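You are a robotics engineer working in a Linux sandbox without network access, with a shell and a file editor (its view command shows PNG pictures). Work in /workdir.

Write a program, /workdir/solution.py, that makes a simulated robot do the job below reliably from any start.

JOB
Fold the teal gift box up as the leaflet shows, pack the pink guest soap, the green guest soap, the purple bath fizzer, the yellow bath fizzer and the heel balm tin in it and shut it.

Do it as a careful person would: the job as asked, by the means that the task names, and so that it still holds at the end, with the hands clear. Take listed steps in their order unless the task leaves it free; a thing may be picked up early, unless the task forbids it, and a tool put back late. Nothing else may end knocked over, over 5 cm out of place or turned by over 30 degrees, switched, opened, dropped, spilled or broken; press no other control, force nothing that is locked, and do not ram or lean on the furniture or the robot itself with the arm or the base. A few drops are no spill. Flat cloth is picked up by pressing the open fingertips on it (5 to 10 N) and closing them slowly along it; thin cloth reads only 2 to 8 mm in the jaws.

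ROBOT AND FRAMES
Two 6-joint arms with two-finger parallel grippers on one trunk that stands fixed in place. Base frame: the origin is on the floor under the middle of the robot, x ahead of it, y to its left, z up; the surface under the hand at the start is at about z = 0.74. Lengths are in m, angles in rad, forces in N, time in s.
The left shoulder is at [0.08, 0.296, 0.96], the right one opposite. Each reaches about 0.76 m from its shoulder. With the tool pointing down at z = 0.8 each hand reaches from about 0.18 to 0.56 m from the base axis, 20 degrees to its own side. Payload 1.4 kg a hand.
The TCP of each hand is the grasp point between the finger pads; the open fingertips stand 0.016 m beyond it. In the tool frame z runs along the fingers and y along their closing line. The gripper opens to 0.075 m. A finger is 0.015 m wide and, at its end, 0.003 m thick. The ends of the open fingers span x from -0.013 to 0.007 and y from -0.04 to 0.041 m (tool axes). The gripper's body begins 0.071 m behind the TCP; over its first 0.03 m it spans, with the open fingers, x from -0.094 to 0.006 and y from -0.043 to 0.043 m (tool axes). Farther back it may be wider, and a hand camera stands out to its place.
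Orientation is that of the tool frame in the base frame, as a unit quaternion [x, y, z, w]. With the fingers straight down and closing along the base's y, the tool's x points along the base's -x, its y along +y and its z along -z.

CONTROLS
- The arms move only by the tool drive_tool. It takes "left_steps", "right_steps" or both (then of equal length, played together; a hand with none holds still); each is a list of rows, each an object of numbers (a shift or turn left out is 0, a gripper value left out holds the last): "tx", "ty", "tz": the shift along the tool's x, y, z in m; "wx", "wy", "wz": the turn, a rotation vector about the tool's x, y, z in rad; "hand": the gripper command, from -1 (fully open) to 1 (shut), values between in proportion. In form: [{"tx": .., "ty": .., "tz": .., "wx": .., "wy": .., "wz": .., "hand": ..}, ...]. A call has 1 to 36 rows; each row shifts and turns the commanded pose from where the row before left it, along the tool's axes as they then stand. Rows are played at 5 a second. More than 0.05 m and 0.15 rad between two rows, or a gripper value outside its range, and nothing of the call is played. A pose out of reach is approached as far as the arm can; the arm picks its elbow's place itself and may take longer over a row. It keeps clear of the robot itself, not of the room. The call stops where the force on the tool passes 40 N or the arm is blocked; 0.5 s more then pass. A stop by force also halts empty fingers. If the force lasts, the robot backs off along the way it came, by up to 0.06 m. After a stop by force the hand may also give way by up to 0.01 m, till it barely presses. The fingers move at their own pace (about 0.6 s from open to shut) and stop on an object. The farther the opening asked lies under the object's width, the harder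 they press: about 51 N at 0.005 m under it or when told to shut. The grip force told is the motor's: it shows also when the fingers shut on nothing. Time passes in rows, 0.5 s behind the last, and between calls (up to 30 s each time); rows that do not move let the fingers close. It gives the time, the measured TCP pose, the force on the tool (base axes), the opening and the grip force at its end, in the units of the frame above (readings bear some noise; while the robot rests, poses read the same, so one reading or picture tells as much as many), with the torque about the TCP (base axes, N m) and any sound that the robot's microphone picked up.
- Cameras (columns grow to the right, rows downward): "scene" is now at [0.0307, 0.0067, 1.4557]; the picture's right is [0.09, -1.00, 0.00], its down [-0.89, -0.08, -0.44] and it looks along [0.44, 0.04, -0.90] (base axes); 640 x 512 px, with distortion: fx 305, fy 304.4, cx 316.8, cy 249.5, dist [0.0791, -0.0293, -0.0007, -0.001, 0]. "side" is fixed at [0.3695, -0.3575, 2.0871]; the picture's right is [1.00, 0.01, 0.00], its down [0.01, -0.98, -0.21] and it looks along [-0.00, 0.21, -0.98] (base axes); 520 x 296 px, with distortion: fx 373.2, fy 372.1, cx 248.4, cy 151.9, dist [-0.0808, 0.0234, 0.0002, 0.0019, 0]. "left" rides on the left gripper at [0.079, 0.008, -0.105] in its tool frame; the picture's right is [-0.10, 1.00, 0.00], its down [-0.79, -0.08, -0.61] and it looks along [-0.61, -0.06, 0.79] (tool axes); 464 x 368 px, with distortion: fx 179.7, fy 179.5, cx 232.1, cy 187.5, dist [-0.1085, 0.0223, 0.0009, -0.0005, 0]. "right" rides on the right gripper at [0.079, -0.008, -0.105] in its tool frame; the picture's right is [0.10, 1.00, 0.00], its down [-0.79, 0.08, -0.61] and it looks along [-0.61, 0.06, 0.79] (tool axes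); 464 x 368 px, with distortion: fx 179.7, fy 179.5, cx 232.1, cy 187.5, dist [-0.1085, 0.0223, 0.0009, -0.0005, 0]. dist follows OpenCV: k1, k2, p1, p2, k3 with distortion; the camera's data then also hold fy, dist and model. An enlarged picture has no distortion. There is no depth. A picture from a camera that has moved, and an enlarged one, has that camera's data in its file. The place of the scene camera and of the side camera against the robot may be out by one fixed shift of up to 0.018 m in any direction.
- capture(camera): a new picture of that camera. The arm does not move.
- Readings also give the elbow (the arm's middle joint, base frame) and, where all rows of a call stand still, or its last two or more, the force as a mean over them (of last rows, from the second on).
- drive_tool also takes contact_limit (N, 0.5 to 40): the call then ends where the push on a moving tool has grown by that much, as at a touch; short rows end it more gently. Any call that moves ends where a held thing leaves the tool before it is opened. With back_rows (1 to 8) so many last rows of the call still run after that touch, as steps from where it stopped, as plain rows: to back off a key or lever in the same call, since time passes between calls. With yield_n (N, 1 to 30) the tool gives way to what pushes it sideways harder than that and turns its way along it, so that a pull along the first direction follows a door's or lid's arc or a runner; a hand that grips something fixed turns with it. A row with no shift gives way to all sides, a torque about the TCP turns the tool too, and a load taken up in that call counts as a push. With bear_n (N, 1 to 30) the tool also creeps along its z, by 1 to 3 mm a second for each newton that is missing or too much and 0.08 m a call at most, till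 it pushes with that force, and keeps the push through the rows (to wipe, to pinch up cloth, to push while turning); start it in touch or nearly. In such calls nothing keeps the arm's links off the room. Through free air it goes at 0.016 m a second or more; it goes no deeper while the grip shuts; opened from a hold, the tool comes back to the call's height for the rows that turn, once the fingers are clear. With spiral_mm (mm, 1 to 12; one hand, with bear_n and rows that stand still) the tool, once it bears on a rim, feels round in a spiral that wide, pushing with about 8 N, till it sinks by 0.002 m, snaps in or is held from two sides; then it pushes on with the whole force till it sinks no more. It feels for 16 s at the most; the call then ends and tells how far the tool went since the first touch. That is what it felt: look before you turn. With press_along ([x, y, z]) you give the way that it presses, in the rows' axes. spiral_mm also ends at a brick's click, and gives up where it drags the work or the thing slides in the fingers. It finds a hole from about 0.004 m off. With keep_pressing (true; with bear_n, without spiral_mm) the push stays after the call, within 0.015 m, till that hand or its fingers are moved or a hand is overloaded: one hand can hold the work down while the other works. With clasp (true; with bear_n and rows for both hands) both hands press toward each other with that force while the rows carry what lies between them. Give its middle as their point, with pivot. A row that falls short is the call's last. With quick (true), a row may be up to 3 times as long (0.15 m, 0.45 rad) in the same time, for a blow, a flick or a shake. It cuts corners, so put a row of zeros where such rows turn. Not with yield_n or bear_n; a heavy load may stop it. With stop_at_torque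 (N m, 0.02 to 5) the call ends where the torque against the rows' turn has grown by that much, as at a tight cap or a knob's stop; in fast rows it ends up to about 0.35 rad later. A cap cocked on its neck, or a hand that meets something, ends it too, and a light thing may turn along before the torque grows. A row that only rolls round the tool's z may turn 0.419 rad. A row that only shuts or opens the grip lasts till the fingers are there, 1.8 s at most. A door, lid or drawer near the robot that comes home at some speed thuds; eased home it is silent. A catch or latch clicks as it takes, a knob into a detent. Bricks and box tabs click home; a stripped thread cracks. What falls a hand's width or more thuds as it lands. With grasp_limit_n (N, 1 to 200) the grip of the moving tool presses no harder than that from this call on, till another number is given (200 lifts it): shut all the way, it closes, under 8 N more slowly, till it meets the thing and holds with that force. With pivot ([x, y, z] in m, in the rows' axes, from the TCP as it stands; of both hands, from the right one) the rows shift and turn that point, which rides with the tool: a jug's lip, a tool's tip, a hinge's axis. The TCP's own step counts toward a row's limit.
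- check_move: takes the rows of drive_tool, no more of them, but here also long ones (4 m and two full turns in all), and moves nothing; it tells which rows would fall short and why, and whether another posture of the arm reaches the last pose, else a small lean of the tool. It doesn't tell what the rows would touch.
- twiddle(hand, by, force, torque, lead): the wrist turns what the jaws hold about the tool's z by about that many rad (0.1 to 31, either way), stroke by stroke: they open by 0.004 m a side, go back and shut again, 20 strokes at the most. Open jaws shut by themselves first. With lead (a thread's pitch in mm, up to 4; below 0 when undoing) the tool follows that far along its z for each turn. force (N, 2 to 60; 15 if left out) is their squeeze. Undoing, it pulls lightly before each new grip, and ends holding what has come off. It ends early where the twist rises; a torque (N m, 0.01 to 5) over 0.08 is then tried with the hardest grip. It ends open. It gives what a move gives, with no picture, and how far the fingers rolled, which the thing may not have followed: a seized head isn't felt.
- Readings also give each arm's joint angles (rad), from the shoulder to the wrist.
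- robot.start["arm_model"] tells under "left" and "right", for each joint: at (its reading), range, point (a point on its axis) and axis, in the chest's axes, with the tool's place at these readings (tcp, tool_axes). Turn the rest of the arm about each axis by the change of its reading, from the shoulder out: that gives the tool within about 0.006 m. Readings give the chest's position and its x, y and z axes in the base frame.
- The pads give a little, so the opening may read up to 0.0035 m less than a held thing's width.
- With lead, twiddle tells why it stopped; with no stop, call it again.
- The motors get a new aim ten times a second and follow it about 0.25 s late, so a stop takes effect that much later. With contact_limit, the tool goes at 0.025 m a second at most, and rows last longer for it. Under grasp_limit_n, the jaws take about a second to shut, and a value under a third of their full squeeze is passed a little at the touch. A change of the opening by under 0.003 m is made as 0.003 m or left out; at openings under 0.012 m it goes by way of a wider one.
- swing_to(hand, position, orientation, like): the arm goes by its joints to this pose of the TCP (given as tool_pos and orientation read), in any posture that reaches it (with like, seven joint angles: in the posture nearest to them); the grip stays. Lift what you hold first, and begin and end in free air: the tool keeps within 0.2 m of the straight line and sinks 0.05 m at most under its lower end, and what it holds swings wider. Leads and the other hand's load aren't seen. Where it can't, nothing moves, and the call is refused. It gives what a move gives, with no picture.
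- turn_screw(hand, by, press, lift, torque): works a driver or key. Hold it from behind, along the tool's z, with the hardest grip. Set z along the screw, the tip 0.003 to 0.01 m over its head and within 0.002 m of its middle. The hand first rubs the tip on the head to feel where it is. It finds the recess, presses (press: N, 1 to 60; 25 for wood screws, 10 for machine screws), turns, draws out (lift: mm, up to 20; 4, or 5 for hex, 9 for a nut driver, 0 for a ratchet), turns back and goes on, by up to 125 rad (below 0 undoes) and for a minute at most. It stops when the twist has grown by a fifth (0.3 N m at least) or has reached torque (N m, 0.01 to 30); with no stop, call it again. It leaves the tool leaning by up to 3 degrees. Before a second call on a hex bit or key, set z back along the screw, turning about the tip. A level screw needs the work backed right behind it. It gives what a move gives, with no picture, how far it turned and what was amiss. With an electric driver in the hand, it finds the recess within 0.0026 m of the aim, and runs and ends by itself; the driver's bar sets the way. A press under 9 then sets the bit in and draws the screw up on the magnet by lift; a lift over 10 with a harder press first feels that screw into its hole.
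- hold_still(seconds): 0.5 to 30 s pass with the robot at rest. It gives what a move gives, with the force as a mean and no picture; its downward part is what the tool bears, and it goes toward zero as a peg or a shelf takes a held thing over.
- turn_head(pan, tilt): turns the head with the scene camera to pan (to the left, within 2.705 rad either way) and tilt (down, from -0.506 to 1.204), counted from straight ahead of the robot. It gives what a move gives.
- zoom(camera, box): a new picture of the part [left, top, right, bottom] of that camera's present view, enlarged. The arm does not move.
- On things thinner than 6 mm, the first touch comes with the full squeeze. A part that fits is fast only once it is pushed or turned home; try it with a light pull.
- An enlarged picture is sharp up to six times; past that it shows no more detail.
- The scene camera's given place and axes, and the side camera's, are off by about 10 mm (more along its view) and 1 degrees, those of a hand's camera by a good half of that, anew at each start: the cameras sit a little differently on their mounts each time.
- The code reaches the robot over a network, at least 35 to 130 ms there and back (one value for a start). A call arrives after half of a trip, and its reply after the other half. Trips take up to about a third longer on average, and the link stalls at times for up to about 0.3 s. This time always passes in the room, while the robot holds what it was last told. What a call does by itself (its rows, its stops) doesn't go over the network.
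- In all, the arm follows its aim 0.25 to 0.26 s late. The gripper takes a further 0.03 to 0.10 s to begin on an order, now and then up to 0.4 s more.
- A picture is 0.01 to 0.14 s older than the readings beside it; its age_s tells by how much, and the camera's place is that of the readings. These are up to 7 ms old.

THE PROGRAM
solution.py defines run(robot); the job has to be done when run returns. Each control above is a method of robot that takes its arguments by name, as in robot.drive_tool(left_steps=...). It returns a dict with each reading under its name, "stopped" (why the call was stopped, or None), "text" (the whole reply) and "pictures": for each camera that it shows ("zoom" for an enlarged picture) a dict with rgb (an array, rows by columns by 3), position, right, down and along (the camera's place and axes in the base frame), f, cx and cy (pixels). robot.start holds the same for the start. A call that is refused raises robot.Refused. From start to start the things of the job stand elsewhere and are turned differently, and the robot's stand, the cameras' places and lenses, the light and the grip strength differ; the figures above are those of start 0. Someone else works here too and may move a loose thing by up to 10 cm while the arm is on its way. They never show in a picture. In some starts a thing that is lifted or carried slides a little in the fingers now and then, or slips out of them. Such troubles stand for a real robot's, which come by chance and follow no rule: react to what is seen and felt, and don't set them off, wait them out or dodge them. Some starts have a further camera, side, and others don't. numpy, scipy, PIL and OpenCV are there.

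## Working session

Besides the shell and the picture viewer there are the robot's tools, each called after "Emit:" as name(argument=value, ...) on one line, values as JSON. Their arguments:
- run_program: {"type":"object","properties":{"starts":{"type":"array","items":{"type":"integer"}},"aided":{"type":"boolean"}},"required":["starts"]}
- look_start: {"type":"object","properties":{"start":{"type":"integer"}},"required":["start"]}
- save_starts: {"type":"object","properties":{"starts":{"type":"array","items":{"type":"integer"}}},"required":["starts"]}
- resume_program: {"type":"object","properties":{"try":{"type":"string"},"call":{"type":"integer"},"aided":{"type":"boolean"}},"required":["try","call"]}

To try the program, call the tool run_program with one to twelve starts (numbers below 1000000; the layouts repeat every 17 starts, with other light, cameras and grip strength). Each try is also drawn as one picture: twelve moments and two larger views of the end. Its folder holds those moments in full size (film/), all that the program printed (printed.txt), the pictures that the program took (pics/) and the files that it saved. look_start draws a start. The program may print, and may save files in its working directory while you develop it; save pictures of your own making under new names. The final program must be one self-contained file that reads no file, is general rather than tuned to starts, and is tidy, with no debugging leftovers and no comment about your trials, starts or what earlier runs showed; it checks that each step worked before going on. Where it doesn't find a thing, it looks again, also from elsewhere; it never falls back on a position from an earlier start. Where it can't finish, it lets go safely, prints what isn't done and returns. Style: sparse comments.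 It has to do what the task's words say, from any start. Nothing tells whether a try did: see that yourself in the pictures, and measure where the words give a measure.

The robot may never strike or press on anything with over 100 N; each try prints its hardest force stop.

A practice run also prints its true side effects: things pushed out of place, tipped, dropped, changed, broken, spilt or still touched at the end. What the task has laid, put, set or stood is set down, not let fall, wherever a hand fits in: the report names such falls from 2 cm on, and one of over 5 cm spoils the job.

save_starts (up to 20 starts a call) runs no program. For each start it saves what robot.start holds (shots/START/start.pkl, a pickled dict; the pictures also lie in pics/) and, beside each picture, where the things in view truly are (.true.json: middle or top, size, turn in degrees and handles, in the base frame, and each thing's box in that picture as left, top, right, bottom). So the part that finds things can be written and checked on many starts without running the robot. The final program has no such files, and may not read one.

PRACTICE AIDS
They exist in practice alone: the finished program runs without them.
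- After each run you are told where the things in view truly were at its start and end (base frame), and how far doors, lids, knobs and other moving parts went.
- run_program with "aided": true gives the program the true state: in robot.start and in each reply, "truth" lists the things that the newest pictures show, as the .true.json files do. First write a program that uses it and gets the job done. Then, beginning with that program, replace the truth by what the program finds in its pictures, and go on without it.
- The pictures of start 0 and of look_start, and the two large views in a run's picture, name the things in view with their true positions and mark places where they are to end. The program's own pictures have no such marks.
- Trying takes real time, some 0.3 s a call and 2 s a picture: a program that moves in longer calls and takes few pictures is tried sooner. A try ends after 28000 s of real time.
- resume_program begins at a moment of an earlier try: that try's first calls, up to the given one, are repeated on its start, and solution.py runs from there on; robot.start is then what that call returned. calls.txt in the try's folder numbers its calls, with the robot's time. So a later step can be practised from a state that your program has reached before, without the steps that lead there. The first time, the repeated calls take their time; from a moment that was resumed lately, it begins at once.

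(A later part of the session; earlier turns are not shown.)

View /tmp/m.png

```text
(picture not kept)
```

```bash
cd /workdir && ls src dev && wc -l src/*.py dev/*.py && cat src/10_geometry.py src/20_arm.py
```

```text
dev:
arm.py
base.py
box.py
e.py
e1.py
e2.py
errfit.py
errfit2.py
exp_lib.py
flatfit.py
guardfit.py
hull.py
kp.py
m1.py
ops.py
reach.py
rect0.py
shim.py
tmpfit.py
view.py

src:
10_geometry.py
20_arm.py
30_view.py
40_box.py
50_things.py
60_rig.py
70_bench.py
90_run.py
   115 src/10_geometry.py
   133 src/20_arm.py
    73 src/30_view.py
   195 src/40_box.py
   138 src/50_things.py
   175 src/60_rig.py
    90 src/70_bench.py
    10 src/90_run.py
   137 dev/arm.py
    63 dev/base.py
    41 dev/box.py
    16 dev/e.py
    20 dev/e1.py
    43 dev/e2.py
    18 dev/errfit.py
    34 dev/errfit2.py
   148 dev/exp_lib.py
    74 dev/flatfit.py
    33 dev/guardfit.py
    29 dev/hull.py
    19 dev/kp.py
     2 dev/m1.py
   225 dev/ops.py
    26 dev/reach.py
    27 dev/rect0.py
    82 dev/shim.py
    29 dev/tmpfit.py
    62 dev/view.py
  2057 total
"""Folds the teal gift box, packs the five bath treats in it and shuts it.

Arms and cameras are reckoned in metres and radians, the work in millimetres and degrees. The box's
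frame lies under the middle of its base, X away from the robot and Y toward the front wall."""
import re
from typing import NamedTuple

import cv2
import numpy as np
from scipy.ndimage import map_coordinates
from scipy.optimize import least_squares
from scipy.spatial.transform import Rotation as Rot

HANDS = ('left', 'right')
TABLE = 0.74
TIP = np.array([0.001, 0.0, 0.016])
EX, EY, EZ = np.eye(3)


class Snag(Exception):
    """A move did not go through; the step may be tried again."""


class Stuck(Exception):
    """The job cannot go on."""


def unit(v):
    v = np.asarray(v, float)
    return v / np.linalg.norm(v)


def cos(degrees):
    return np.cos(np.radians(degrees))


def sin(degrees):
    return np.sin(np.radians(degrees))


def turn(vector):
    return cv2.Rodrigues(np.array(vector, float))[0]


def about(axis, degrees):
    return turn(unit(axis) * np.radians(degrees))


def rotvec(R):
    return Rot.from_matrix(R).as_rotvec()


def tool(toward=0, lean=0, camera=180):
    """A hand that points down with its camera on one bearing, then leans its fingers toward another."""
    return about([sin(toward), -cos(toward), 0], lean) @ about(EZ, camera) @ np.diag([1.0, -1.0, -1.0])


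class Frame:
    """A place and bearing on the table."""

    def __init__(self, x=0.0, y=0.0, yaw=0.0):
        self.at, self.yaw, self.R = np.array([x, y, 0.0]), yaw, about(EZ, yaw)

    def world(self, points):
        return (np.asarray(points, float) @ self.R.T + self.at) / 1000 + TABLE * EZ

    def local(self, points):
        return ((points - TABLE * EZ) * 1000 - self.at) @ self.R

    def moved(self, x, y, yaw=0.0):
        return Frame(*(self.at + self.R @ [x, y, 0])[:2], self.yaw + yaw)

    def apart(self, other):
        """How far the two differ at the worst, within 150 mm of their middles."""
        return np.linalg.norm(self.at - other.at) + 150 * abs(np.radians(self.yaw - other.yaw))


ROOM = Frame()


class Chain:
    """Kinematics of one arm."""

    def __init__(self, model, chest):
        keep = [i for i, a in enumerate(model['axis']) if np.linalg.norm(a) > 0.5]
        self.keep = keep
        self.at = np.array(model['at'])[keep]
        self.lo, self.hi = np.array(model['range'])[keep].T
        self.points = np.array(model['point'])[keep] + chest
        self.axes = np.array([unit(model['axis'][i]) for i in keep])
        self.tcp = np.array(model['tcp']) + chest
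        u, _, vt = np.linalg.svd(np.array(model['tool_axes']).T)
        self.R = u @ vt

    def forward(self, q):
        R, t = np.eye(3), np.zeros(3)
        points, axes = np.empty((6, 3)), np.empty((6, 3))
        for i in range(6):
            points[i], axes[i] = R @ self.points[i] + t, R @ self.axes[i]
            Q = cv2.Rodrigues(axes[i] * (q[i] - self.at[i]))[0]
            R, t = Q @ R, Q @ (t - points[i]) + points[i]
        return R @ self.tcp + t, R @ self.R, points, axes

    def inverse(self, p, R, q):
        q = np.array(q, float)
        for _ in range(40):
            pq, Rq, points, axes = self.forward(q)
            e = np.r_[p - pq, 0.2 * cv2.Rodrigues(R @ Rq.T)[0].ravel()]
            miss = np.linalg.norm(e)
            if miss < 1e-4:
                break
            J = np.vstack([np.cross(axes, pq - points).T, 0.2 * axes.T])
            dq = np.linalg.solve(J.T @ J + 1e-4 * np.eye(6), J.T @ e)
            q = np.clip(q + dq * min(1, 0.4 / np.abs(dq).max()), self.lo, self.hi)
        return q, miss


class Arm(Chain):
    """One arm, with a model of how far its hand truly is from where it is read.

    The error is linear in joint offsets, a shift and lean of the arm's foot, sag under its own
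    weight, link lengths, and the seat of the hand camera."""

    MASSES = np.array([1.47, 0.98, 0.47, 0.40, 0.65])
    STIFFNESS = np.array([80.0, 80.0, 80.0, 10.0, 10.0, 10.0])
    FLEX = np.array([0.0025, 0.0011, 0.0014, 0.005, 0.006, 0.003])
    OWN = 17
    strain = np.zeros(6)

    def __init__(self, name, start):
        super().__init__(start['arm_model'][name], np.array(start['chest position']))
        self.name = name
        self.shoulder = self.points[0].copy()
        self.forget()
        self.update(start)
        self.aim = self.read

    def forget(self):
        self.info = np.eye(self.OWN + 6)
        self.sum = np.zeros(self.OWN + 6)
        self.sum[11:15] = 1.0
        self.error = self.sum.copy()

    def update(self, reply):
        h = self.name
        self.read = (np.array(reply[h + '_tool_pos']), Rot.from_quat(reply[h + '_orientation']).as_matrix())
        self.q = np.array(reply[h + '_joint angles'])[self.keep]
        self.force = np.array(reply.get(h + '_mean force', reply[h + '_contact_force']))
        self.width = reply[h + '_grip_width']

    def basis(self, q):
        p, R, P, A = self.forward(q)
        centres = np.array([(P[1] + P[2]) / 2, (P[2] + P[3]) / 2, P[4], P[5], p + R @ [-0.04, 0, -0.08]])
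        weights = np.outer(self.MASSES, [0, 0, -9.81])
        load = [np.cross(centres[j - 1:] - P[j], weights[j - 1:]).sum(0) @ A[j] for j in range(1, 5)]
        J = np.vstack([np.cross(A, p - P).T, A.T])
        E = np.eye(3)
        return np.c_[0.03 * J,
                     np.vstack([E * [0.03, 0.03, 0.015], 0 * E]),
                     0.02 * np.vstack([np.cross(E, p - P[0]).T, E])[:, :2],
                     J[:, 1:5] * load * [0.0008, 0.001, 0.003, 0.003],
                     0.004 * np.vstack([np.c_[P[2] - P[1], P[3] - P[2]], np.zeros((3, 2))])]

    def offset(self, q):
        d = self.basis(q) @ self.error[:self.OWN]
        return d[:3], turn(d[3:])

    @property
    def pose(self):
        """Where the TCP truly is."""
        d, D = self.offset(self.q)
        (at, Q), (to, S) = self.forward(self.q)[:2], self.forward(self.q - self.strain)[:2]
        return self.read[0] + d + to - at, S @ Q.T @ D @ self.read[1]

    @property
    def tip(self):
        p, R = self.pose
        return p + R @ TIP

    def aim_for(self, p, R, q, push=None, point=TIP):
        """The command that truly brings the TCP to this pose and makes the tip push with this force,
        the joint angles there and the shortfall."""
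        for _ in range(2):
            d, D = self.offset(q)
            aim = p - d, D.T @ R
            q, miss = self.inverse(*aim, q)
        self.strain = np.zeros(6)
        if push is not None and np.any(push):
            at, Q, P, A = self.forward(q)
            torque = np.cross(A, at + Q @ point - P) @ push
            self.strain = torque * self.FLEX
            to, S = self.forward(q + torque / self.STIFFNESS + self.strain)[:2]
            aim = aim[0] + to - at, S @ Q.T @ aim[1]
        return aim, q, miss

    def reaches(self, frame, at):
        R = frame.R @ at.turn
        p = frame.world(at.point) - R @ TIP - self.offset(self.q)[0]
        return self.inverse(p + 0.02 * unit((p - self.shoulder) * (1, 1, 0)), R, self.at)[1] < 0.001

    def compliance(self, point):
        p, R, P, A = self.forward(self.q)
        J = np.cross(A, p + R @ point - P).T
        return J * (1 / self.STIFFNESS + self.FLEX) @ J.T

    def step_to(self, pose):
        p, R = self.aim
        return np.r_[R.T @ (pose[0] - p), rotvec(R.T @ pose[1])]

    def row(self, step, jaws=None):
        """The row of drive_tool for this step, which from now on counts as made."""
        p, R = self.aim
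        self.aim = p + R @ step[:3], R @ turn(step[3:])
        row = dict(zip(('tx', 'ty', 'tz', 'wx', 'wy', 'wz'), map(float, step)))
        return row if jaws is None else {**row, 'hand': float(np.clip(1 - jaws / 37.5, -1, 1))}

    def camera_basis(self, view):
        p, R = self.read
        B = self.basis(self.q)
        B[:3] += np.cross(B[3:].T, view.given[0] - p).T
        return np.c_[B, np.block([[0.005 * R, 0 * R], [0 * R, 0.011 * R]])]

    def place_camera(self, view):
        view.shift(self.camera_basis(view) @ self.error)

    def learn(self, A, y, cov):
        W = np.linalg.inv(cov)
        self.info += A.T @ W @ A
        self.sum += A.T @ W @ y
        self.error = np.linalg.solve(self.info, self.sum)

    def learn_seat(self, view, pixels):
        """Takes in where the hand camera sees the tips of its own open fingers."""
        p, R = self.read
        corners = p + np.array([[0.0062, s * (self.width / 2 + 0.0013), 0.0157] for s in (-1, 1)]) @ R.T
        seat = self.camera_basis(view)
        seat[:, :self.OWN] = 0

        def seen(e):
            view.shift(seat @ e)
            return view.project(corners)[0].ravel()

        e = np.zeros(len(self.error))
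        for _ in range(3):
            A = np.array([(seen(e + 0.01 * d) - seen(e)) / 0.01 for d in np.eye(len(e))]).T
            y = pixels.ravel() - seen(e) + A @ e
            e = np.linalg.solve(A.T @ A + 0.2 * np.eye(len(e)), A.T @ y)
        self.learn(A, y, np.eye(4) * (view.f / 900) ** 2)
```

```bash
cd /workdir && cat src/30_view.py src/40_box.py
```

```text
class View:
    """A picture and the camera that took it."""

    def __init__(self, picture, balance=1.0):
        self.rgb = np.float32(np.asarray(picture['rgb']) * balance)
        self.f, self.cx, self.cy = picture['f'], picture['cx'], picture['cy']
        self.fy = picture.get('fy', self.f)
        self.dist = np.array(picture.get('dist', np.zeros(5)), float)
        u, _, vt = np.linalg.svd(np.c_[picture['right'], picture['down'], picture['along']])
        self.given = np.array(picture['position'], float), u @ vt
        self.shift(np.zeros(6))

    def shift(self, d):
        self.moved = np.array(d)
        self.p, self.R = self.given[0] + d[:3], turn(d[3:]) @ self.given[1]

    def project(self, P):
        d = (np.atleast_2d(P) - self.p) @ self.R
        z = np.maximum(d[:, 2], 1e-3)
        x, y = d[:, 0] / z, d[:, 1] / z
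        r2 = x * x + y * y
        k1, k2, p1, p2, _ = self.dist
        k = 1 + k1 * r2 + k2 * r2 * r2
        u = self.cx + self.f * (x * k + 2 * p1 * x * y + p2 * (r2 + 2 * x * x))
        v = self.cy + self.fy * (y * k + p1 * (r2 + 2 * y * y) + 2 * p2 * x * y)
        h, w = self.rgb.shape[:2]
        return np.c_[u, v], (d[:, 2] > 0.02) & (r2 < 4) & (u > 2) & (v > 2) & (u < w - 3) & (v < h - 3)


def blueness(rgb):
    """About 0.35 on teal, 0 on grey and -0.23 on wood."""
    return (rgb[..., 2] - rgb[..., 0]) / (rgb[..., 2] + rgb[..., 0] + 10)


def is_teal(rgb):
    return (blueness(rgb) > 0.16) & (rgb[..., 1] > 1.2 * rgb[..., 0])


def is_wood(rgb):
    red, green, blue = np.moveaxis(rgb, -1, 0)
    return (abs(blueness(rgb) + 0.26) < 0.16) & (abs(green - blue - 0.68 * (red - blue)) < 0.42 * (red - blue))


def opened(mask, size):
    return cv2.morphologyEx(np.uint8(mask), cv2.MORPH_OPEN, np.ones((size, size), np.uint8))


def sample(image, uv):
    return map_coordinates(image, [uv[..., 1], uv[..., 0]], order=1, cval=0)


def fingertips(view):
    """Pixels of the two open fingertips in an enlarged hand picture, or None."""
    light = cv2.GaussianBlur(view.rgb.max(2), (0, 0), 1.0)
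    h, w = light.shape
    dark = np.percentile(light, 8)
    rough = opened(light < dark + 0.35 * (np.median(light[:h // 4]) - dark), 5)
    tips = []
    for left in (0, w // 2):
        n, labels, stats, _ = cv2.connectedComponentsWithStats(rough[:, left:left + w // 2])
        if n < 2:
            return None
        rows, cols = np.nonzero(labels == 1 + stats[1:, cv2.CC_STAT_AREA].argmax())
        top = rows.min()
        if not 12 < top < h - 20:
            return None
        u = cols[rows < top + 3].mean() + left
        v = np.arange(top - 10, top + 8, 0.25)
        line = sample(light, np.c_[np.full(len(v), u), v])
        tips.append([u, v[np.argmax(line < (line[:12].mean() + line[-12:].mean()) / 2)]])
    return np.array(tips)


def both(half):
    return half + [(-x, y) for x, y in half[::-1]]


def blank():
    """The panels as they lie flat, in mm: name -> (parent, point of the crease, way across it, outline)."""
    panels = {
        'base': (None, None, None, both([(91.5, -81.6), (91.5, 81.6)])),
        'front': ('base', (0, 81.6), (0, 1), both([(93, 81.6), (93, 132.4)])),
        'top': ('front', (0, 132.4), (0, 1), both([(89, 132.4), (89, 139.4)])),
        'inner': ('top', (0, 139.4), (0, 1),
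                  both([(89, 139.4), (86, 190.1), (68, 190.1), (66, 193.1), (33, 193.1), (31, 190.1)])),
        'back': ('base', (0, -81.6), (0, -1), both([(93, -81.6), (93, -132.5)])),
        'lid': ('back', (0, -132.5), (0, -1), both([(87.3, -132.5), (87.3, -285.5)])),
        'flap': ('lid', (0, -285.5), (0, -1), both([(83, -285.5), (70.7, -331)]))}
    for s, end in ((1, 'far'), (-1, 'near')):
        def flip(points, t=1):
            return [(s * x, t * y) for x, y in points]
        panels[end + ' side'] = 'base', (s * 91.5, 0), (s, 0), flip([(91.5, 80), (142.9, 80), (142.9, -80), (91.5, -80)])
        panels[end + ' wing'] = 'lid', (s * 87.3, -225), (s, 0), flip(
            [(87.3, -139.5), (104, -147.5), (117, -163), (130.2, -188), (130.2, -265), (87.3, -281)])
        for t, place in ((1, ' front ear'), (-1, ' back ear')):
            panels[end + place] = end + ' side', (s * 117, t * 78.4), (0, t), flip(
                [(93.8, 78.4), (93.8, 138.9), (130.8, 138.9), (141, 119), (141, 78.4)], t)
    return panels


PANELS = blank()


def fold(angles):
    """Where each panel is in the box's frame at these crease angles (degrees): name -> (turn, shift)."""
    frames = {'base': (np.eye(3), np.array([0, 0, 1.5]))}
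    for name, (parent, point, way, _) in PANELS.items():
        if parent:
            R, t = frames[parent]
            Q, o = about([way[1], -way[0], 0], angles.get(name, 0)), np.array([*point, 0])
            frames[name] = R @ Q, t + R @ (o - Q @ o)
    return frames


def edges():
    """Every edge of every panel: its panel, its ends, the way out across it, and whether it is cut or creased."""
    for name, (*_, outline) in PANELS.items():
        creases = [(o, way) for n, (parent, o, way, _) in PANELS.items() if parent and name in (n, parent)]
        ring = np.array(outline, float)
        sense = np.sign(cv2.contourArea(ring.astype(np.float32), True))
        for a, b in zip(ring, np.roll(ring, -1, 0)):
            cut = all(abs((a - o) @ way) + abs((b - o) @ way) > 4 for o, way in creases)
            yield name, np.r_[a, 0], np.r_[b, 0], sense * unit([b[1] - a[1], a[0] - b[0], 0]), cut


def faces():
    """Every face of the card: its panel, corners and normal, whether it is teal, and who wins a tie in depth."""
    for name, (*_, outline) in PANELS.items():
        for s in (1, -1):
            yield name, np.array([(x, y, 1.5 * s) for x, y in outline]), s * EZ, True, 1
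    for name, a, b, out, cut in edges():
        yield name, np.array([a, b, b, a]) + np.outer([-1.5, -1.5, 1.5, 1.5], EZ), out, not cut, 0.998
    for s in (1, -1):
        slot = [(s * x, y, 1.5) for x, y in ((33.3, 73.4), (67.4, 73.4), (67.4, 77.6), (33.3, 77.6))]
        yield 'base', np.array(slot), EZ, False, 1.001


def flat_rim():
    """Points along the outer edge of the flat blank's upper face, and the way out at each."""
    rings = [np.float32(panel[3]) for panel in PANELS.values()]
    for _, a, b, out, _ in edges():
        length = np.linalg.norm(b - a)
        for s in np.arange(3, length - 2.9, 4):
            p = a + (b - a) * s / length
            if all(cv2.pointPolygonTest(ring, tuple((p + 4 * out)[:2]), False) < 0 for ring in rings):
                yield p + 3 * EZ, out


FACES = list(faces())
RIM, RIM_OUT = map(np.array, zip(*flat_rim()))


def fit_camera(view, frame):
    """Shifts the view till it sees the flat blank's edge where that lies; gives the shift's covariance, or None."""
    points, outside = frame.world(RIM), frame.world(RIM + RIM_OUT)
    onward = frame.world(RIM + 0.1 * np.cross(RIM_OUT, EZ))
    contrast, hue, first = view.rgb[..., 2] - view.rgb[..., 0], blueness(view.rgb), view.moved

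    def find_edge(reach):
        uv, seen = view.project(points)
        across = (view.project(onward)[0] - uv)[:, ::-1] * (1, -1)
        across *= (np.sign(((view.project(outside)[0] - uv) * across).sum(1))
                   / (np.linalg.norm(across, axis=1) + 1e-12))[:, None]
        s = np.arange(-reach - 3, reach + 3.01, 0.5)
        lines = uv[:, None] + s[:, None] * across[:, None]
        level, tint = sample(contrast, lines), sample(hue, lines)
        step = level[:, 4:-8] - level[:, 8:-4]
        clean = step * ((tint[:, :-12] > 0.12) & (tint[:, 12:] < -0.08))
        i, k = np.arange(len(uv)), np.clip(clean.argmax(1), 1, step.shape[1] - 2)
        a, b, c = step[i, k - 1], step[i, k], step[i, k + 1]
        peak = s[k + 6] + 0.5 * np.clip(0.5 * (a - c) / np.minimum(a - 2 * b + c, -1e-6), -1, 1)
        keep = seen & (clean[i, k] > 15)
        return points[keep], (uv + peak[:, None] * across)[keep], across[keep]

    def misses(shift, found, pixels, across, slack):
        view.shift(shift)
        return np.r_[((view.project(found)[0] - pixels) * across).sum(1), (shift - first) * np.repeat([50, 10], 3) * slack]

    for dx, dy in ((0, 0), (1, 0), (-1, 0), (0, 1), (0, -1), (1, 1), (1, -1), (-1, 1), (-1, -1)):
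        view.shift(first + np.r_[0.03 * dx, 0.03 * dy, np.zeros(4)])
        for reach in (40, 25, 18, 12, 8, 5, 3, 3):
            fit = least_squares(misses, view.moved, args=(*find_edge(reach), reach / 6), loss='cauchy',
                                f_scale=max(0.4, reach / 6), x_scale=0.01)
            view.shift(fit.x)
        if np.sum(abs(fit.fun[:-6]) < 1) > max(40, 0.8 * len(find_edge(15)[0])):
            return 0.5 * np.linalg.inv(fit.jac.T @ fit.jac)
    view.shift(first)
    return None


def render(view, frame, angles):
    """Which pixels of an enlarged picture the box would make teal; its cut edges are not."""
    B, o = view.R.T @ frame.R, view.R.T @ (frame.world([0, 0, 0]) - view.p) * 1000
    placed = {name: (B @ R, B @ t + o) for name, (R, t) in fold(angles).items()}
    h, w = view.rgb.shape[:2]
    nearness, teal = np.zeros((2, h, w), np.float32)
    us, vs = np.float32((np.arange(w) - view.cx) / view.f), np.float32((np.arange(h) - view.cy) / view.f)
    for name, corners, normal, printed, rank in FACES:
        R, t = placed[name]
        P, n = corners @ R.T + t, R @ normal
        if n @ P[0] > -1:
            continue
        uv = P[:, :2] / P[:, 2:] * view.f + (view.cx, view.cy)
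        (u0, v0), (u1, v1) = np.maximum(uv.min(0), 0).astype(int), np.minimum(uv.max(0) + 2, (w, h)).astype(int)
        if u1 <= u0 or v1 <= v0:
            continue
        mask = np.zeros((v1 - v0, u1 - u0), np.uint8)
        cv2.fillPoly(mask, [np.rint((uv - (u0, v0)) * 16).astype(np.int32)], 1, shift=4)
        a, b, c = np.float32(n / (n @ P[0]) * rank)
        own, others = (a * us[u0:u1] + (b * vs[v0:v1] + c)[:, None]) * mask, nearness[v0:v1, u0:u1]
        teal[v0:v1, u0:u1][own > others] = printed
        np.maximum(others, own, out=others)
    return teal


class BoxFit:
    """Fits the box's place and the angles of its loose creases to an enlarged picture.

    Pixels that are neither teal nor wood, as those of the arms, count neither for nor against the box."""

    def __init__(self, view, frame, angles, loose=()):
        self.view, self.first, self.fixed, self.loose = view, frame, angles, list(loose)
        self.teal = np.clip((blueness(view.rgb) + 0.13) / 0.22, 0, 1)
        foreign = opened(~is_teal(view.rgb) & ~is_wood(view.rgb), 5)
        self.known = 1 - np.float32(cv2.dilate(foreign, np.ones((7, 7), np.uint8)))
        self.x = np.array([0.0] * 3 + [angles.get(name, 0) for name in self.loose])
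        self.lever = np.array([1, 1, 2.6] + [3 if name in ('back', 'lid') else 0.7 for name in self.loose])
        self.doubt = {}

    def state(self, x=None):
        x = self.x if x is None else x
        return self.first.moved(*x[:3]), {**self.fixed, **dict(zip(self.loose, x[3:]))}

    def residual(self, x, blur):
        wrong = (render(self.view, *self.state(x)) - self.teal) * self.known
        small = cv2.resize(wrong, None, fx=1 / blur, fy=1 / blur, interpolation=cv2.INTER_AREA)
        return cv2.GaussianBlur(small, (0, 0), 1).ravel()

    def cost(self, x, blur=2):
        return np.square(self.residual(x, blur)).sum()

    def scan(self, name, low, high):
        i = 3 + self.loose.index(name)
        trials = np.tile(self.x, (int((high - low) * self.lever[i] / 3) + 2, 1))
        trials[1:, i] = np.linspace(low, high, len(trials) - 1)
        self.x = min(trials, key=self.cost)

    def refine(self, blur, count=None):
        pixel = 1000 * np.linalg.norm(self.first.world([0, 0, 0]) - self.view.p) / self.view.f
        steps = np.diag(0.7 * blur * pixel / self.lever)[:count]
        for _ in range(8):
            J = np.array([self.residual(self.x + d, blur) - self.residual(self.x - d, blur) for d in steps]) / 2
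            spread = np.linalg.inv(J @ J.T + 0.02 * np.eye(len(steps)))
            change = np.clip(spread @ (J @ self.residual(self.x, blur)), -4, 4)
            change *= min((0, 0.5, 1, 2, 4), key=lambda k: self.cost(self.x - k * change @ steps, blur))
            self.x = self.x - change @ steps
            if abs(change).max() < 0.4:
                break
        self.doubt = dict(zip(['x', 'y', 'yaw'] + self.loose, np.sqrt(np.diag(spread)) @ steps))

    def misfit(self):
        """The share of the box's picture that the fit gets plainly wrong."""
        drawn = render(self.view, *self.state())
        near = cv2.dilate(drawn, np.ones((21, 21), np.uint8))
        wrong = cv2.erode(np.uint8(abs(drawn - self.teal) * self.known * near > 0.7), np.ones((4, 4), np.uint8))
        return wrong.sum() / ((drawn * self.known).sum() + 1)
```

```bash
cd /workdir && cat src/50_things.py src/60_rig.py
```

```text
TRAY = np.array([250.0, 170.0])


class Treat(NamedTuple):
    """Something to pack: its size, its colour (hue, leeway, least saturation), its place in the box, and how far
    the hand leans to reach there."""
    name: str
    width: float
    length: float
    colour: tuple
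    place: tuple
    lean: float


TREATS = (Treat('heel balm tin', 42, 42, None, (50, -26), 25),
          Treat('purple bath fizzer', 40, 40, (265, 25, 0.18), (0, -36), 18),
          Treat('yellow bath fizzer', 40, 40, (52, 10, 0.5), (-50, -26), 15),
          Treat('green guest soap', 36, 54, (90, 28, 0.18), (36, 29), 20),
          Treat('pink guest soap', 36, 54, (342, 24, 0.14), (-36, 29), 15))


class TopView:
    """A picture laid out on a level plane over the table: rows go along x, columns along y."""

    def __init__(self, view, pitch, height=0, low=(100, -750), high=(800, 550)):
        self.pitch, self.low = pitch, np.array(low, float)
        x, y = np.meshgrid(*(np.arange(a, b, pitch) for a, b in zip(low, high)), indexing='ij')
        self.points = np.dstack([x, y])
        uv, seen = view.project(ROOM.world(np.c_[x.ravel(), y.ravel(), np.full(x.size, height)]))
        uv[~seen] = -9
        self.rgb = cv2.remap(view.rgb, np.float32(uv).reshape(*x.shape, 2), None, cv2.INTER_LINEAR)

    def stencil(self, outlines, yaw, radius):
        n = int(radius / self.pitch)
        mask = np.zeros((2 * n + 1, 2 * n + 1), np.float32)
        for outline in outlines:
            cells = np.asarray(outline) @ about(EZ, yaw)[:2, :2].T / self.pitch + n
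            cv2.fillPoly(mask, [np.rint(cells[:, ::-1] * 16).astype(np.int32)], 1, shift=4)
        return mask

    def best_place(self, evidence, stencil, yaws, allowed=True):
        """The frame at which the stencil covers most of the evidence, and how much that is."""
        found = []
        for yaw in yaws:
            score = cv2.filter2D(np.float32(evidence), -1, stencil(yaw), borderType=cv2.BORDER_CONSTANT) * allowed
            found.append((Frame(*self.points.reshape(-1, 2)[score.argmax()], yaw), score.max()))
        return max(found, key=lambda f: f[1])


def oblong(size):
    return np.array([(1, 1), (1, -1), (-1, -1), (-1, 1)]) * size / 2


def find_blank(view):
    top = TopView(view, 4)
    outlines = [panel[3] for panel in PANELS.values()]
    frame, score = top.best_place(1.0 * is_teal(top.rgb) - is_wood(top.rgb),
                                  lambda yaw: top.stencil(outlines, yaw, 350), range(-60, 61, 3))
    return frame if score > 0.6 * top.stencil(outlines, 0, 350).sum() else None


def find_tin(view, low, high):
    """The tin's lid is a pale label with dark print, in a darker ring."""
    top = TopView(view, 1, 21, low, high)
    light = np.log(top.rgb.min(2) + 8)
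    x, y = np.mgrid[-22:23, -22:23]
    radius, sector = np.hypot(x, y), np.degrees(np.arctan2(y, x)) % 360 // 45

    def mean(inner, outer, part=True):
        kernel = np.float32((radius >= inner) & (radius <= outer) & part)
        return cv2.filter2D(light, -1, kernel / kernel.sum())

    label = np.array([mean(13.5, 16.5, sector == k) for k in range(8)])
    ring = np.array([mean(18, 20.5, sector == k) for k in range(8)])
    score = np.minimum(label - ring, 0.5).mean(0) - label.std(0) + 2 * np.minimum(label.mean(0) - mean(0, 10), 0.08)
    cell = np.unravel_index(score.argmax(), score.shape)
    return Frame(*top.points[cell]) if score[cell] > 0.25 else None


def find_treat(view, treat, low=(150, -450), high=(750, 450)):
    if treat.colour is None:
        return find_tin(view, low, high)
    top = TopView(view, 1, 13, low, high)
    hue, saturation, value = cv2.split(cv2.cvtColor(cv2.blur(top.rgb, (3, 3)) / 255, cv2.COLOR_RGB2HSV))
    wanted, leeway, least = treat.colour
    mask = opened((abs((hue - wanted + 180) % 360 - 180) < leeway) & (saturation > least) & (value > 0.15), 5)
    found = []
    for contour in cv2.findContours(mask, cv2.RETR_EXTERNAL, cv2.CHAIN_APPROX_NONE)[0]:
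        middle, size, yaw = cv2.minAreaRect(np.float32(contour[:, 0, ::-1] + top.low))
        excess = np.sort(size) - (treat.width, treat.length)
        if excess.min() > -6 and excess.max() < 20:
            yaw = (yaw + 90 * (size[1] > size[0]) + 90) % 180 - 90
            found.append((value[int(middle[0] - low[0]), int(middle[1] - low[1])], *middle, yaw))
    return Frame(*max(found)[1:]) if found else None


def find_tray(view, near):
    top = TopView(view, 2, 6, near - 240, near + 240)
    pale = np.where(is_wood(top.rgb) | is_teal(top.rgb), -1, 1) * top.rgb.any(2)

    def stencil(yaw):
        return 2 * top.stencil([oblong(TRAY)], yaw, 180) - top.stencil([oblong(TRAY + 30)], yaw, 180)

    allowed = np.linalg.norm(top.points - near, axis=2) < 130
    frame, _ = top.best_place(pale, stencil, range(-88, 90, 4), allowed)
    frame, score = top.best_place(pale, stencil, frame.yaw + np.arange(-2, 2.1, 0.5), allowed)
    return frame if score > 0.8 * abs(stencil(0)).sum() else None


class FreeTable(TopView):
    """Where the table is bare but for the box and the tray."""

    def __init__(self, view, box, tray):
        super().__init__(view, 4)
        free = np.uint8(is_wood(cv2.blur(self.rgb, (3, 3))))
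        for frame, outline in [(box, panel[3]) for panel in PANELS.values()] + [(tray, oblong(TRAY))]:
            corners = ROOM.local(frame.world(np.c_[outline, np.zeros(len(outline))]))
            cells = [np.int32(self.cell(corner)[::-1]) for corner in corners]
            cv2.fillPoly(free, [np.array(cells)], 1)
            cv2.polylines(free, [np.array(cells)], True, 1, 7)
        self.blocked = opened(free == 0, 4)
        self.room = self.pitch * cv2.distanceTransform(1 - self.blocked, cv2.DIST_L2, 5)
        strip = self.blocked[:, self.cell((0, -400))[1]:self.cell((0, 0))[1]]
        self.near_edge = self.low[0] + self.pitch * np.argmax(strip.mean(1) < 0.1)

    def cell(self, point):
        cell = np.rint((np.array(point[:2]) - self.low) / self.pitch).astype(int)
        return tuple(np.clip(cell, 0, np.array(self.rgb.shape[:2]) - 1))

    def place_for_tray(self, tray, least_y):
        """A place for the tray at least so far left, with room for the hand at its left rim, and easy to reach."""
        stencil = self.stencil([oblong(TRAY + (20, 70)) + (0, 25)], tray.yaw, 210)
        overlap = cv2.filter2D(np.float32(self.blocked), -1, stencil)
        cost = overlap + np.linalg.norm(self.points - (min(tray.at[0], 470), least_y), axis=2)
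        cost[self.points[..., 1] < least_y] = np.inf
        return Frame(*self.points.reshape(-1, 2)[cost.argmin()], tray.yaw)


class At(NamedTuple):
    """A waypoint: the point between the fingertips, the hand's turn, the opening (None keeps it), the force to
    push with, and how far along the closing line that force acts."""
    point: np.ndarray
    turn: np.ndarray
    jaws: float = None
    push: np.ndarray = (0, 0, 0)
    finger: float = 0

    def shifted(self, by):
        return self._replace(point=np.add(self.point, by))

    def backed(self, distance):
        return self.shifted(-distance * self.turn[:, 2])


PARKED = {'left': At((300, 350, 200), tool(), 30), 'right': At((300, -580, 190), tool(camera=135), 30)}


class Rig:
    """The robot: both arms, driven through waypoints, and its cameras."""

    def __init__(self, robot):
        self.robot, self.reply = robot, robot.start
        self.arms = {hand: Arm(hand, robot.start) for hand in HANDS}
        self.goals = {hand: At(arm.tip, arm.pose[1], 1000 * arm.width) for hand, arm in self.arms.items()}
        self.adrift = set()
        self.clicks = 0
        self.scene, self.scene_shift, self.balance = None, np.zeros(6), np.ones(3)

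    def call(self, control, **arguments):
        reply = getattr(self.robot, control)(**arguments)
        self.clicks += str(reply.get('heard')).count('click')
        if 'left_tool_pos' in reply:
            self.reply = reply
            for arm in self.arms.values():
                arm.update(reply)
        return reply

    def wait(self, seconds):
        self.call('hold_still', seconds=seconds)

    def opening(self, hand):
        return 1000 * self.arms[hand].width

    def overview(self):
        self.scene = View(self.call('capture', camera='scene')['pictures']['scene'], self.balance)
        self.scene.shift(self.scene_shift)
        return self.scene

    def zoom(self, points, margin):
        """An enlarged scene picture of these points and so many mm round them."""
        self.scene.shift(self.scene_shift)
        uv = self.scene.project(np.vstack([points + np.r_[corner, 0] for corner in oblong(margin / 500)]))[0]
        size = np.array(self.scene.rgb.shape[1::-1])
        half = min((np.ptp(uv, axis=0) / size).max(), 1) * size / 2
        middle = np.clip((uv.min(0) + uv.max(0)) / 2, half, size - half)
        reply = self.call('zoom', camera='scene', box=[int(v) for v in np.r_[middle - half, middle + half]])
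        view = View(reply['pictures']['zoom'], self.balance)
        view.shift(self.scene_shift)
        return view

    def hand_view(self, hand):
        view = View(self.call('capture', camera=hand)['pictures'][hand])
        self.arms[hand].place_camera(view)
        return view

    def plan(self, hand, frame, way, pace, swing, ease):
        """The commanded pose and opening for each row."""
        arm, rows, q = self.arms[hand], [], self.arms[hand].q
        for at in way:
            old = self.goals[hand]
            new = self.goals[hand] = At(frame.world(at.point), frame.R @ at.turn,
                                        old.jaws if at.jaws is None else at.jaws, frame.R @ at.push, at.finger)
            spin = rotvec(old.turn.T @ new.turn)
            n = max(1, int(np.ceil(max(1000 * np.linalg.norm(new.point - old.point) / pace, np.linalg.norm(spin) / swing,
                                       np.linalg.norm(new.push - old.push) / 3) - 1e-6)))
            for t in np.arange(1, n + 1) / n:
                point, _, jaws, push, finger = (np.add(a, t * np.subtract(b, a)) for a, b in zip(old, new))
                R = old.turn @ turn(t * spin)
                aim, q, _ = arm.aim_for(point - R @ TIP, R, q, push, TIP + finger / 1000 * EY)
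                rows.append((aim, jaws if ease and at.jaws is not None else at.jaws))
        return rows

    def go(self, frame, pace=30, swing=0.145, grip=None, ease=False, **ways):
        """Takes one hand or both through their waypoints, at pace mm and swing rad a row at most. The jaws get
        their new opening at once, or bit by bit with ease, and press with grip newtons at most."""
        plans = {hand: self.plan(hand, frame, way, pace, swing, ease) for hand, way in ways.items()}
        options = {} if grip is None else {'grasp_limit_n': grip}
        n, k, slips = max(map(len, plans.values())), 0, 0
        while k < n:
            rows, reached = {hand + '_steps': [] for hand in plans}, []
            while k < n and len(reached) < 36:
                targets = {hand: plan[min(k, len(plan) - 1)] for hand, plan in plans.items()}
                steps = {hand: self.arms[hand].step_to(aim) for hand, (aim, _) in targets.items()}
                excess = max(1, *(np.linalg.norm(step.reshape(2, 3).T / (0.048, 0.148), axis=0).max()
                                  for step in steps.values()))
                for hand, (_, jaws) in targets.items():
                    rows[hand + '_steps'].append(self.arms[hand].row(steps[hand] / excess, jaws))
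                k += int(excess == 1)
                reached.append(k)
            reply = self.call('drive_tool', **rows, **options)
            trouble = reply['stopped'] or ('hand out of reach' in reply['text'] and 'a pose is out of reach')
            if trouble:
                # A stop resets the command of both hands to about where they are.
                for hand, arm in self.arms.items():
                    plans.setdefault(hand, [(arm.aim, None)])
                    arm.aim = arm.read
                self.adrift = set(HANDS)
                row, slips = re.search(r'in row (\d+)', reply['text']), slips + 1
                if 'left the tool' not in trouble or not row or slips > 12:
                    for hand, arm in self.arms.items():
                        self.goals[hand] = At(arm.tip, arm.pose[1], self.goals[hand].jaws)
                    raise Snag(trouble)
                k = min(reached[min(int(row[1]), len(reached)) - 1], n - 1)

    def settle(self, hand):
        """Brings a hand in free air onto its goal, against the friction in its joints."""
        arm = self.arms[hand]
        aim = arm.aim
        if hand in self.adrift:
            try:
                self.call('swing_to', hand=hand, position=aim[0].tolist(),
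                          orientation=Rot.from_matrix(aim[1]).as_quat().tolist(),
                          like=list(self.reply[hand + '_joint angles']))
                self.adrift.discard(hand)
            except self.robot.Refused:
                pass
        q = arm.inverse(*aim, arm.q)[0]
        for _ in range(2):
            if np.linalg.norm(arm.tip - self.goals[hand].point) < 0.0015:
                return
            lag = np.clip(q - arm.inverse(*arm.read, arm.q)[0], -0.025, 0.025)
            poses = [arm.forward(q + lag)[:2]] * 4 + [aim]
            self.call('drive_tool', **{hand + '_steps': [arm.row(arm.step_to(pose)) for pose in poses]})

    def servo(self, frame, hand, way, most=14, extra=(0, 0, 0), **options):
        """Like go, but what the hand falls short at one waypoint is made up for by pushing harder at the next."""
        arm = self.arms[hand]
        for at in way:
            push = np.add(at.push, extra)
            push = push * min(1, most / max(np.linalg.norm(push), 1e-9))
            self.go(frame, **{hand: [at._replace(push=push)]}, **options)
            (p, R), goal, finger = arm.pose, self.goals[hand], at.finger / 1000 * EY
            short = goal.point + goal.turn @ finger - p - R @ (TIP + finger)
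            extra = push - at.push + 0.8 * frame.R.T @ np.linalg.solve(arm.compliance(TIP + finger), short)
        return extra

    def travel(self, frame, hand, at, height=90):
        """Up to a height that clears the work, across with the wrist turning through its middle, and down."""
        old = self.goals[hand]
        start, R = frame.local(old.point), frame.R.T @ old.turn
        above = [point + max(height - point[2], 0) * EZ for point in (start, np.array(at.point, float))]
        way = [At(above[0], R), At(above[1], at.turn, at.jaws), at]
        if np.linalg.norm(rotvec(R.T @ at.turn)) > 2:
            way.insert(1, At((above[0] + above[1]) / 2, frame.R.T @ tool(0, 10), at.jaws))
        self.go(frame, grip=200, **{hand: way})

    def park(self, *hands, height=120):
        for hand in hands:
            if np.linalg.norm(self.goals[hand].point - ROOM.world(PARKED[hand].point)) > 0.03:
                self.travel(ROOM, hand, PARKED[hand], height)

    def let_go(self, *hands):
        """Stops pushing, opens the jaws a little and draws the fingers straight back."""
        for hand in hands:
            arm = self.arms[hand]
            here = At(ROOM.local(arm.tip), arm.pose[1], min(self.opening(hand) + 16, 75))
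            if here.point[2] < 180:
                try:
                    self.go(ROOM, pace=12, grip=200, **{hand: [here] * 4 + [here.backed(50).shifted(15 * EZ)]})
                except Snag:
                    pass
```

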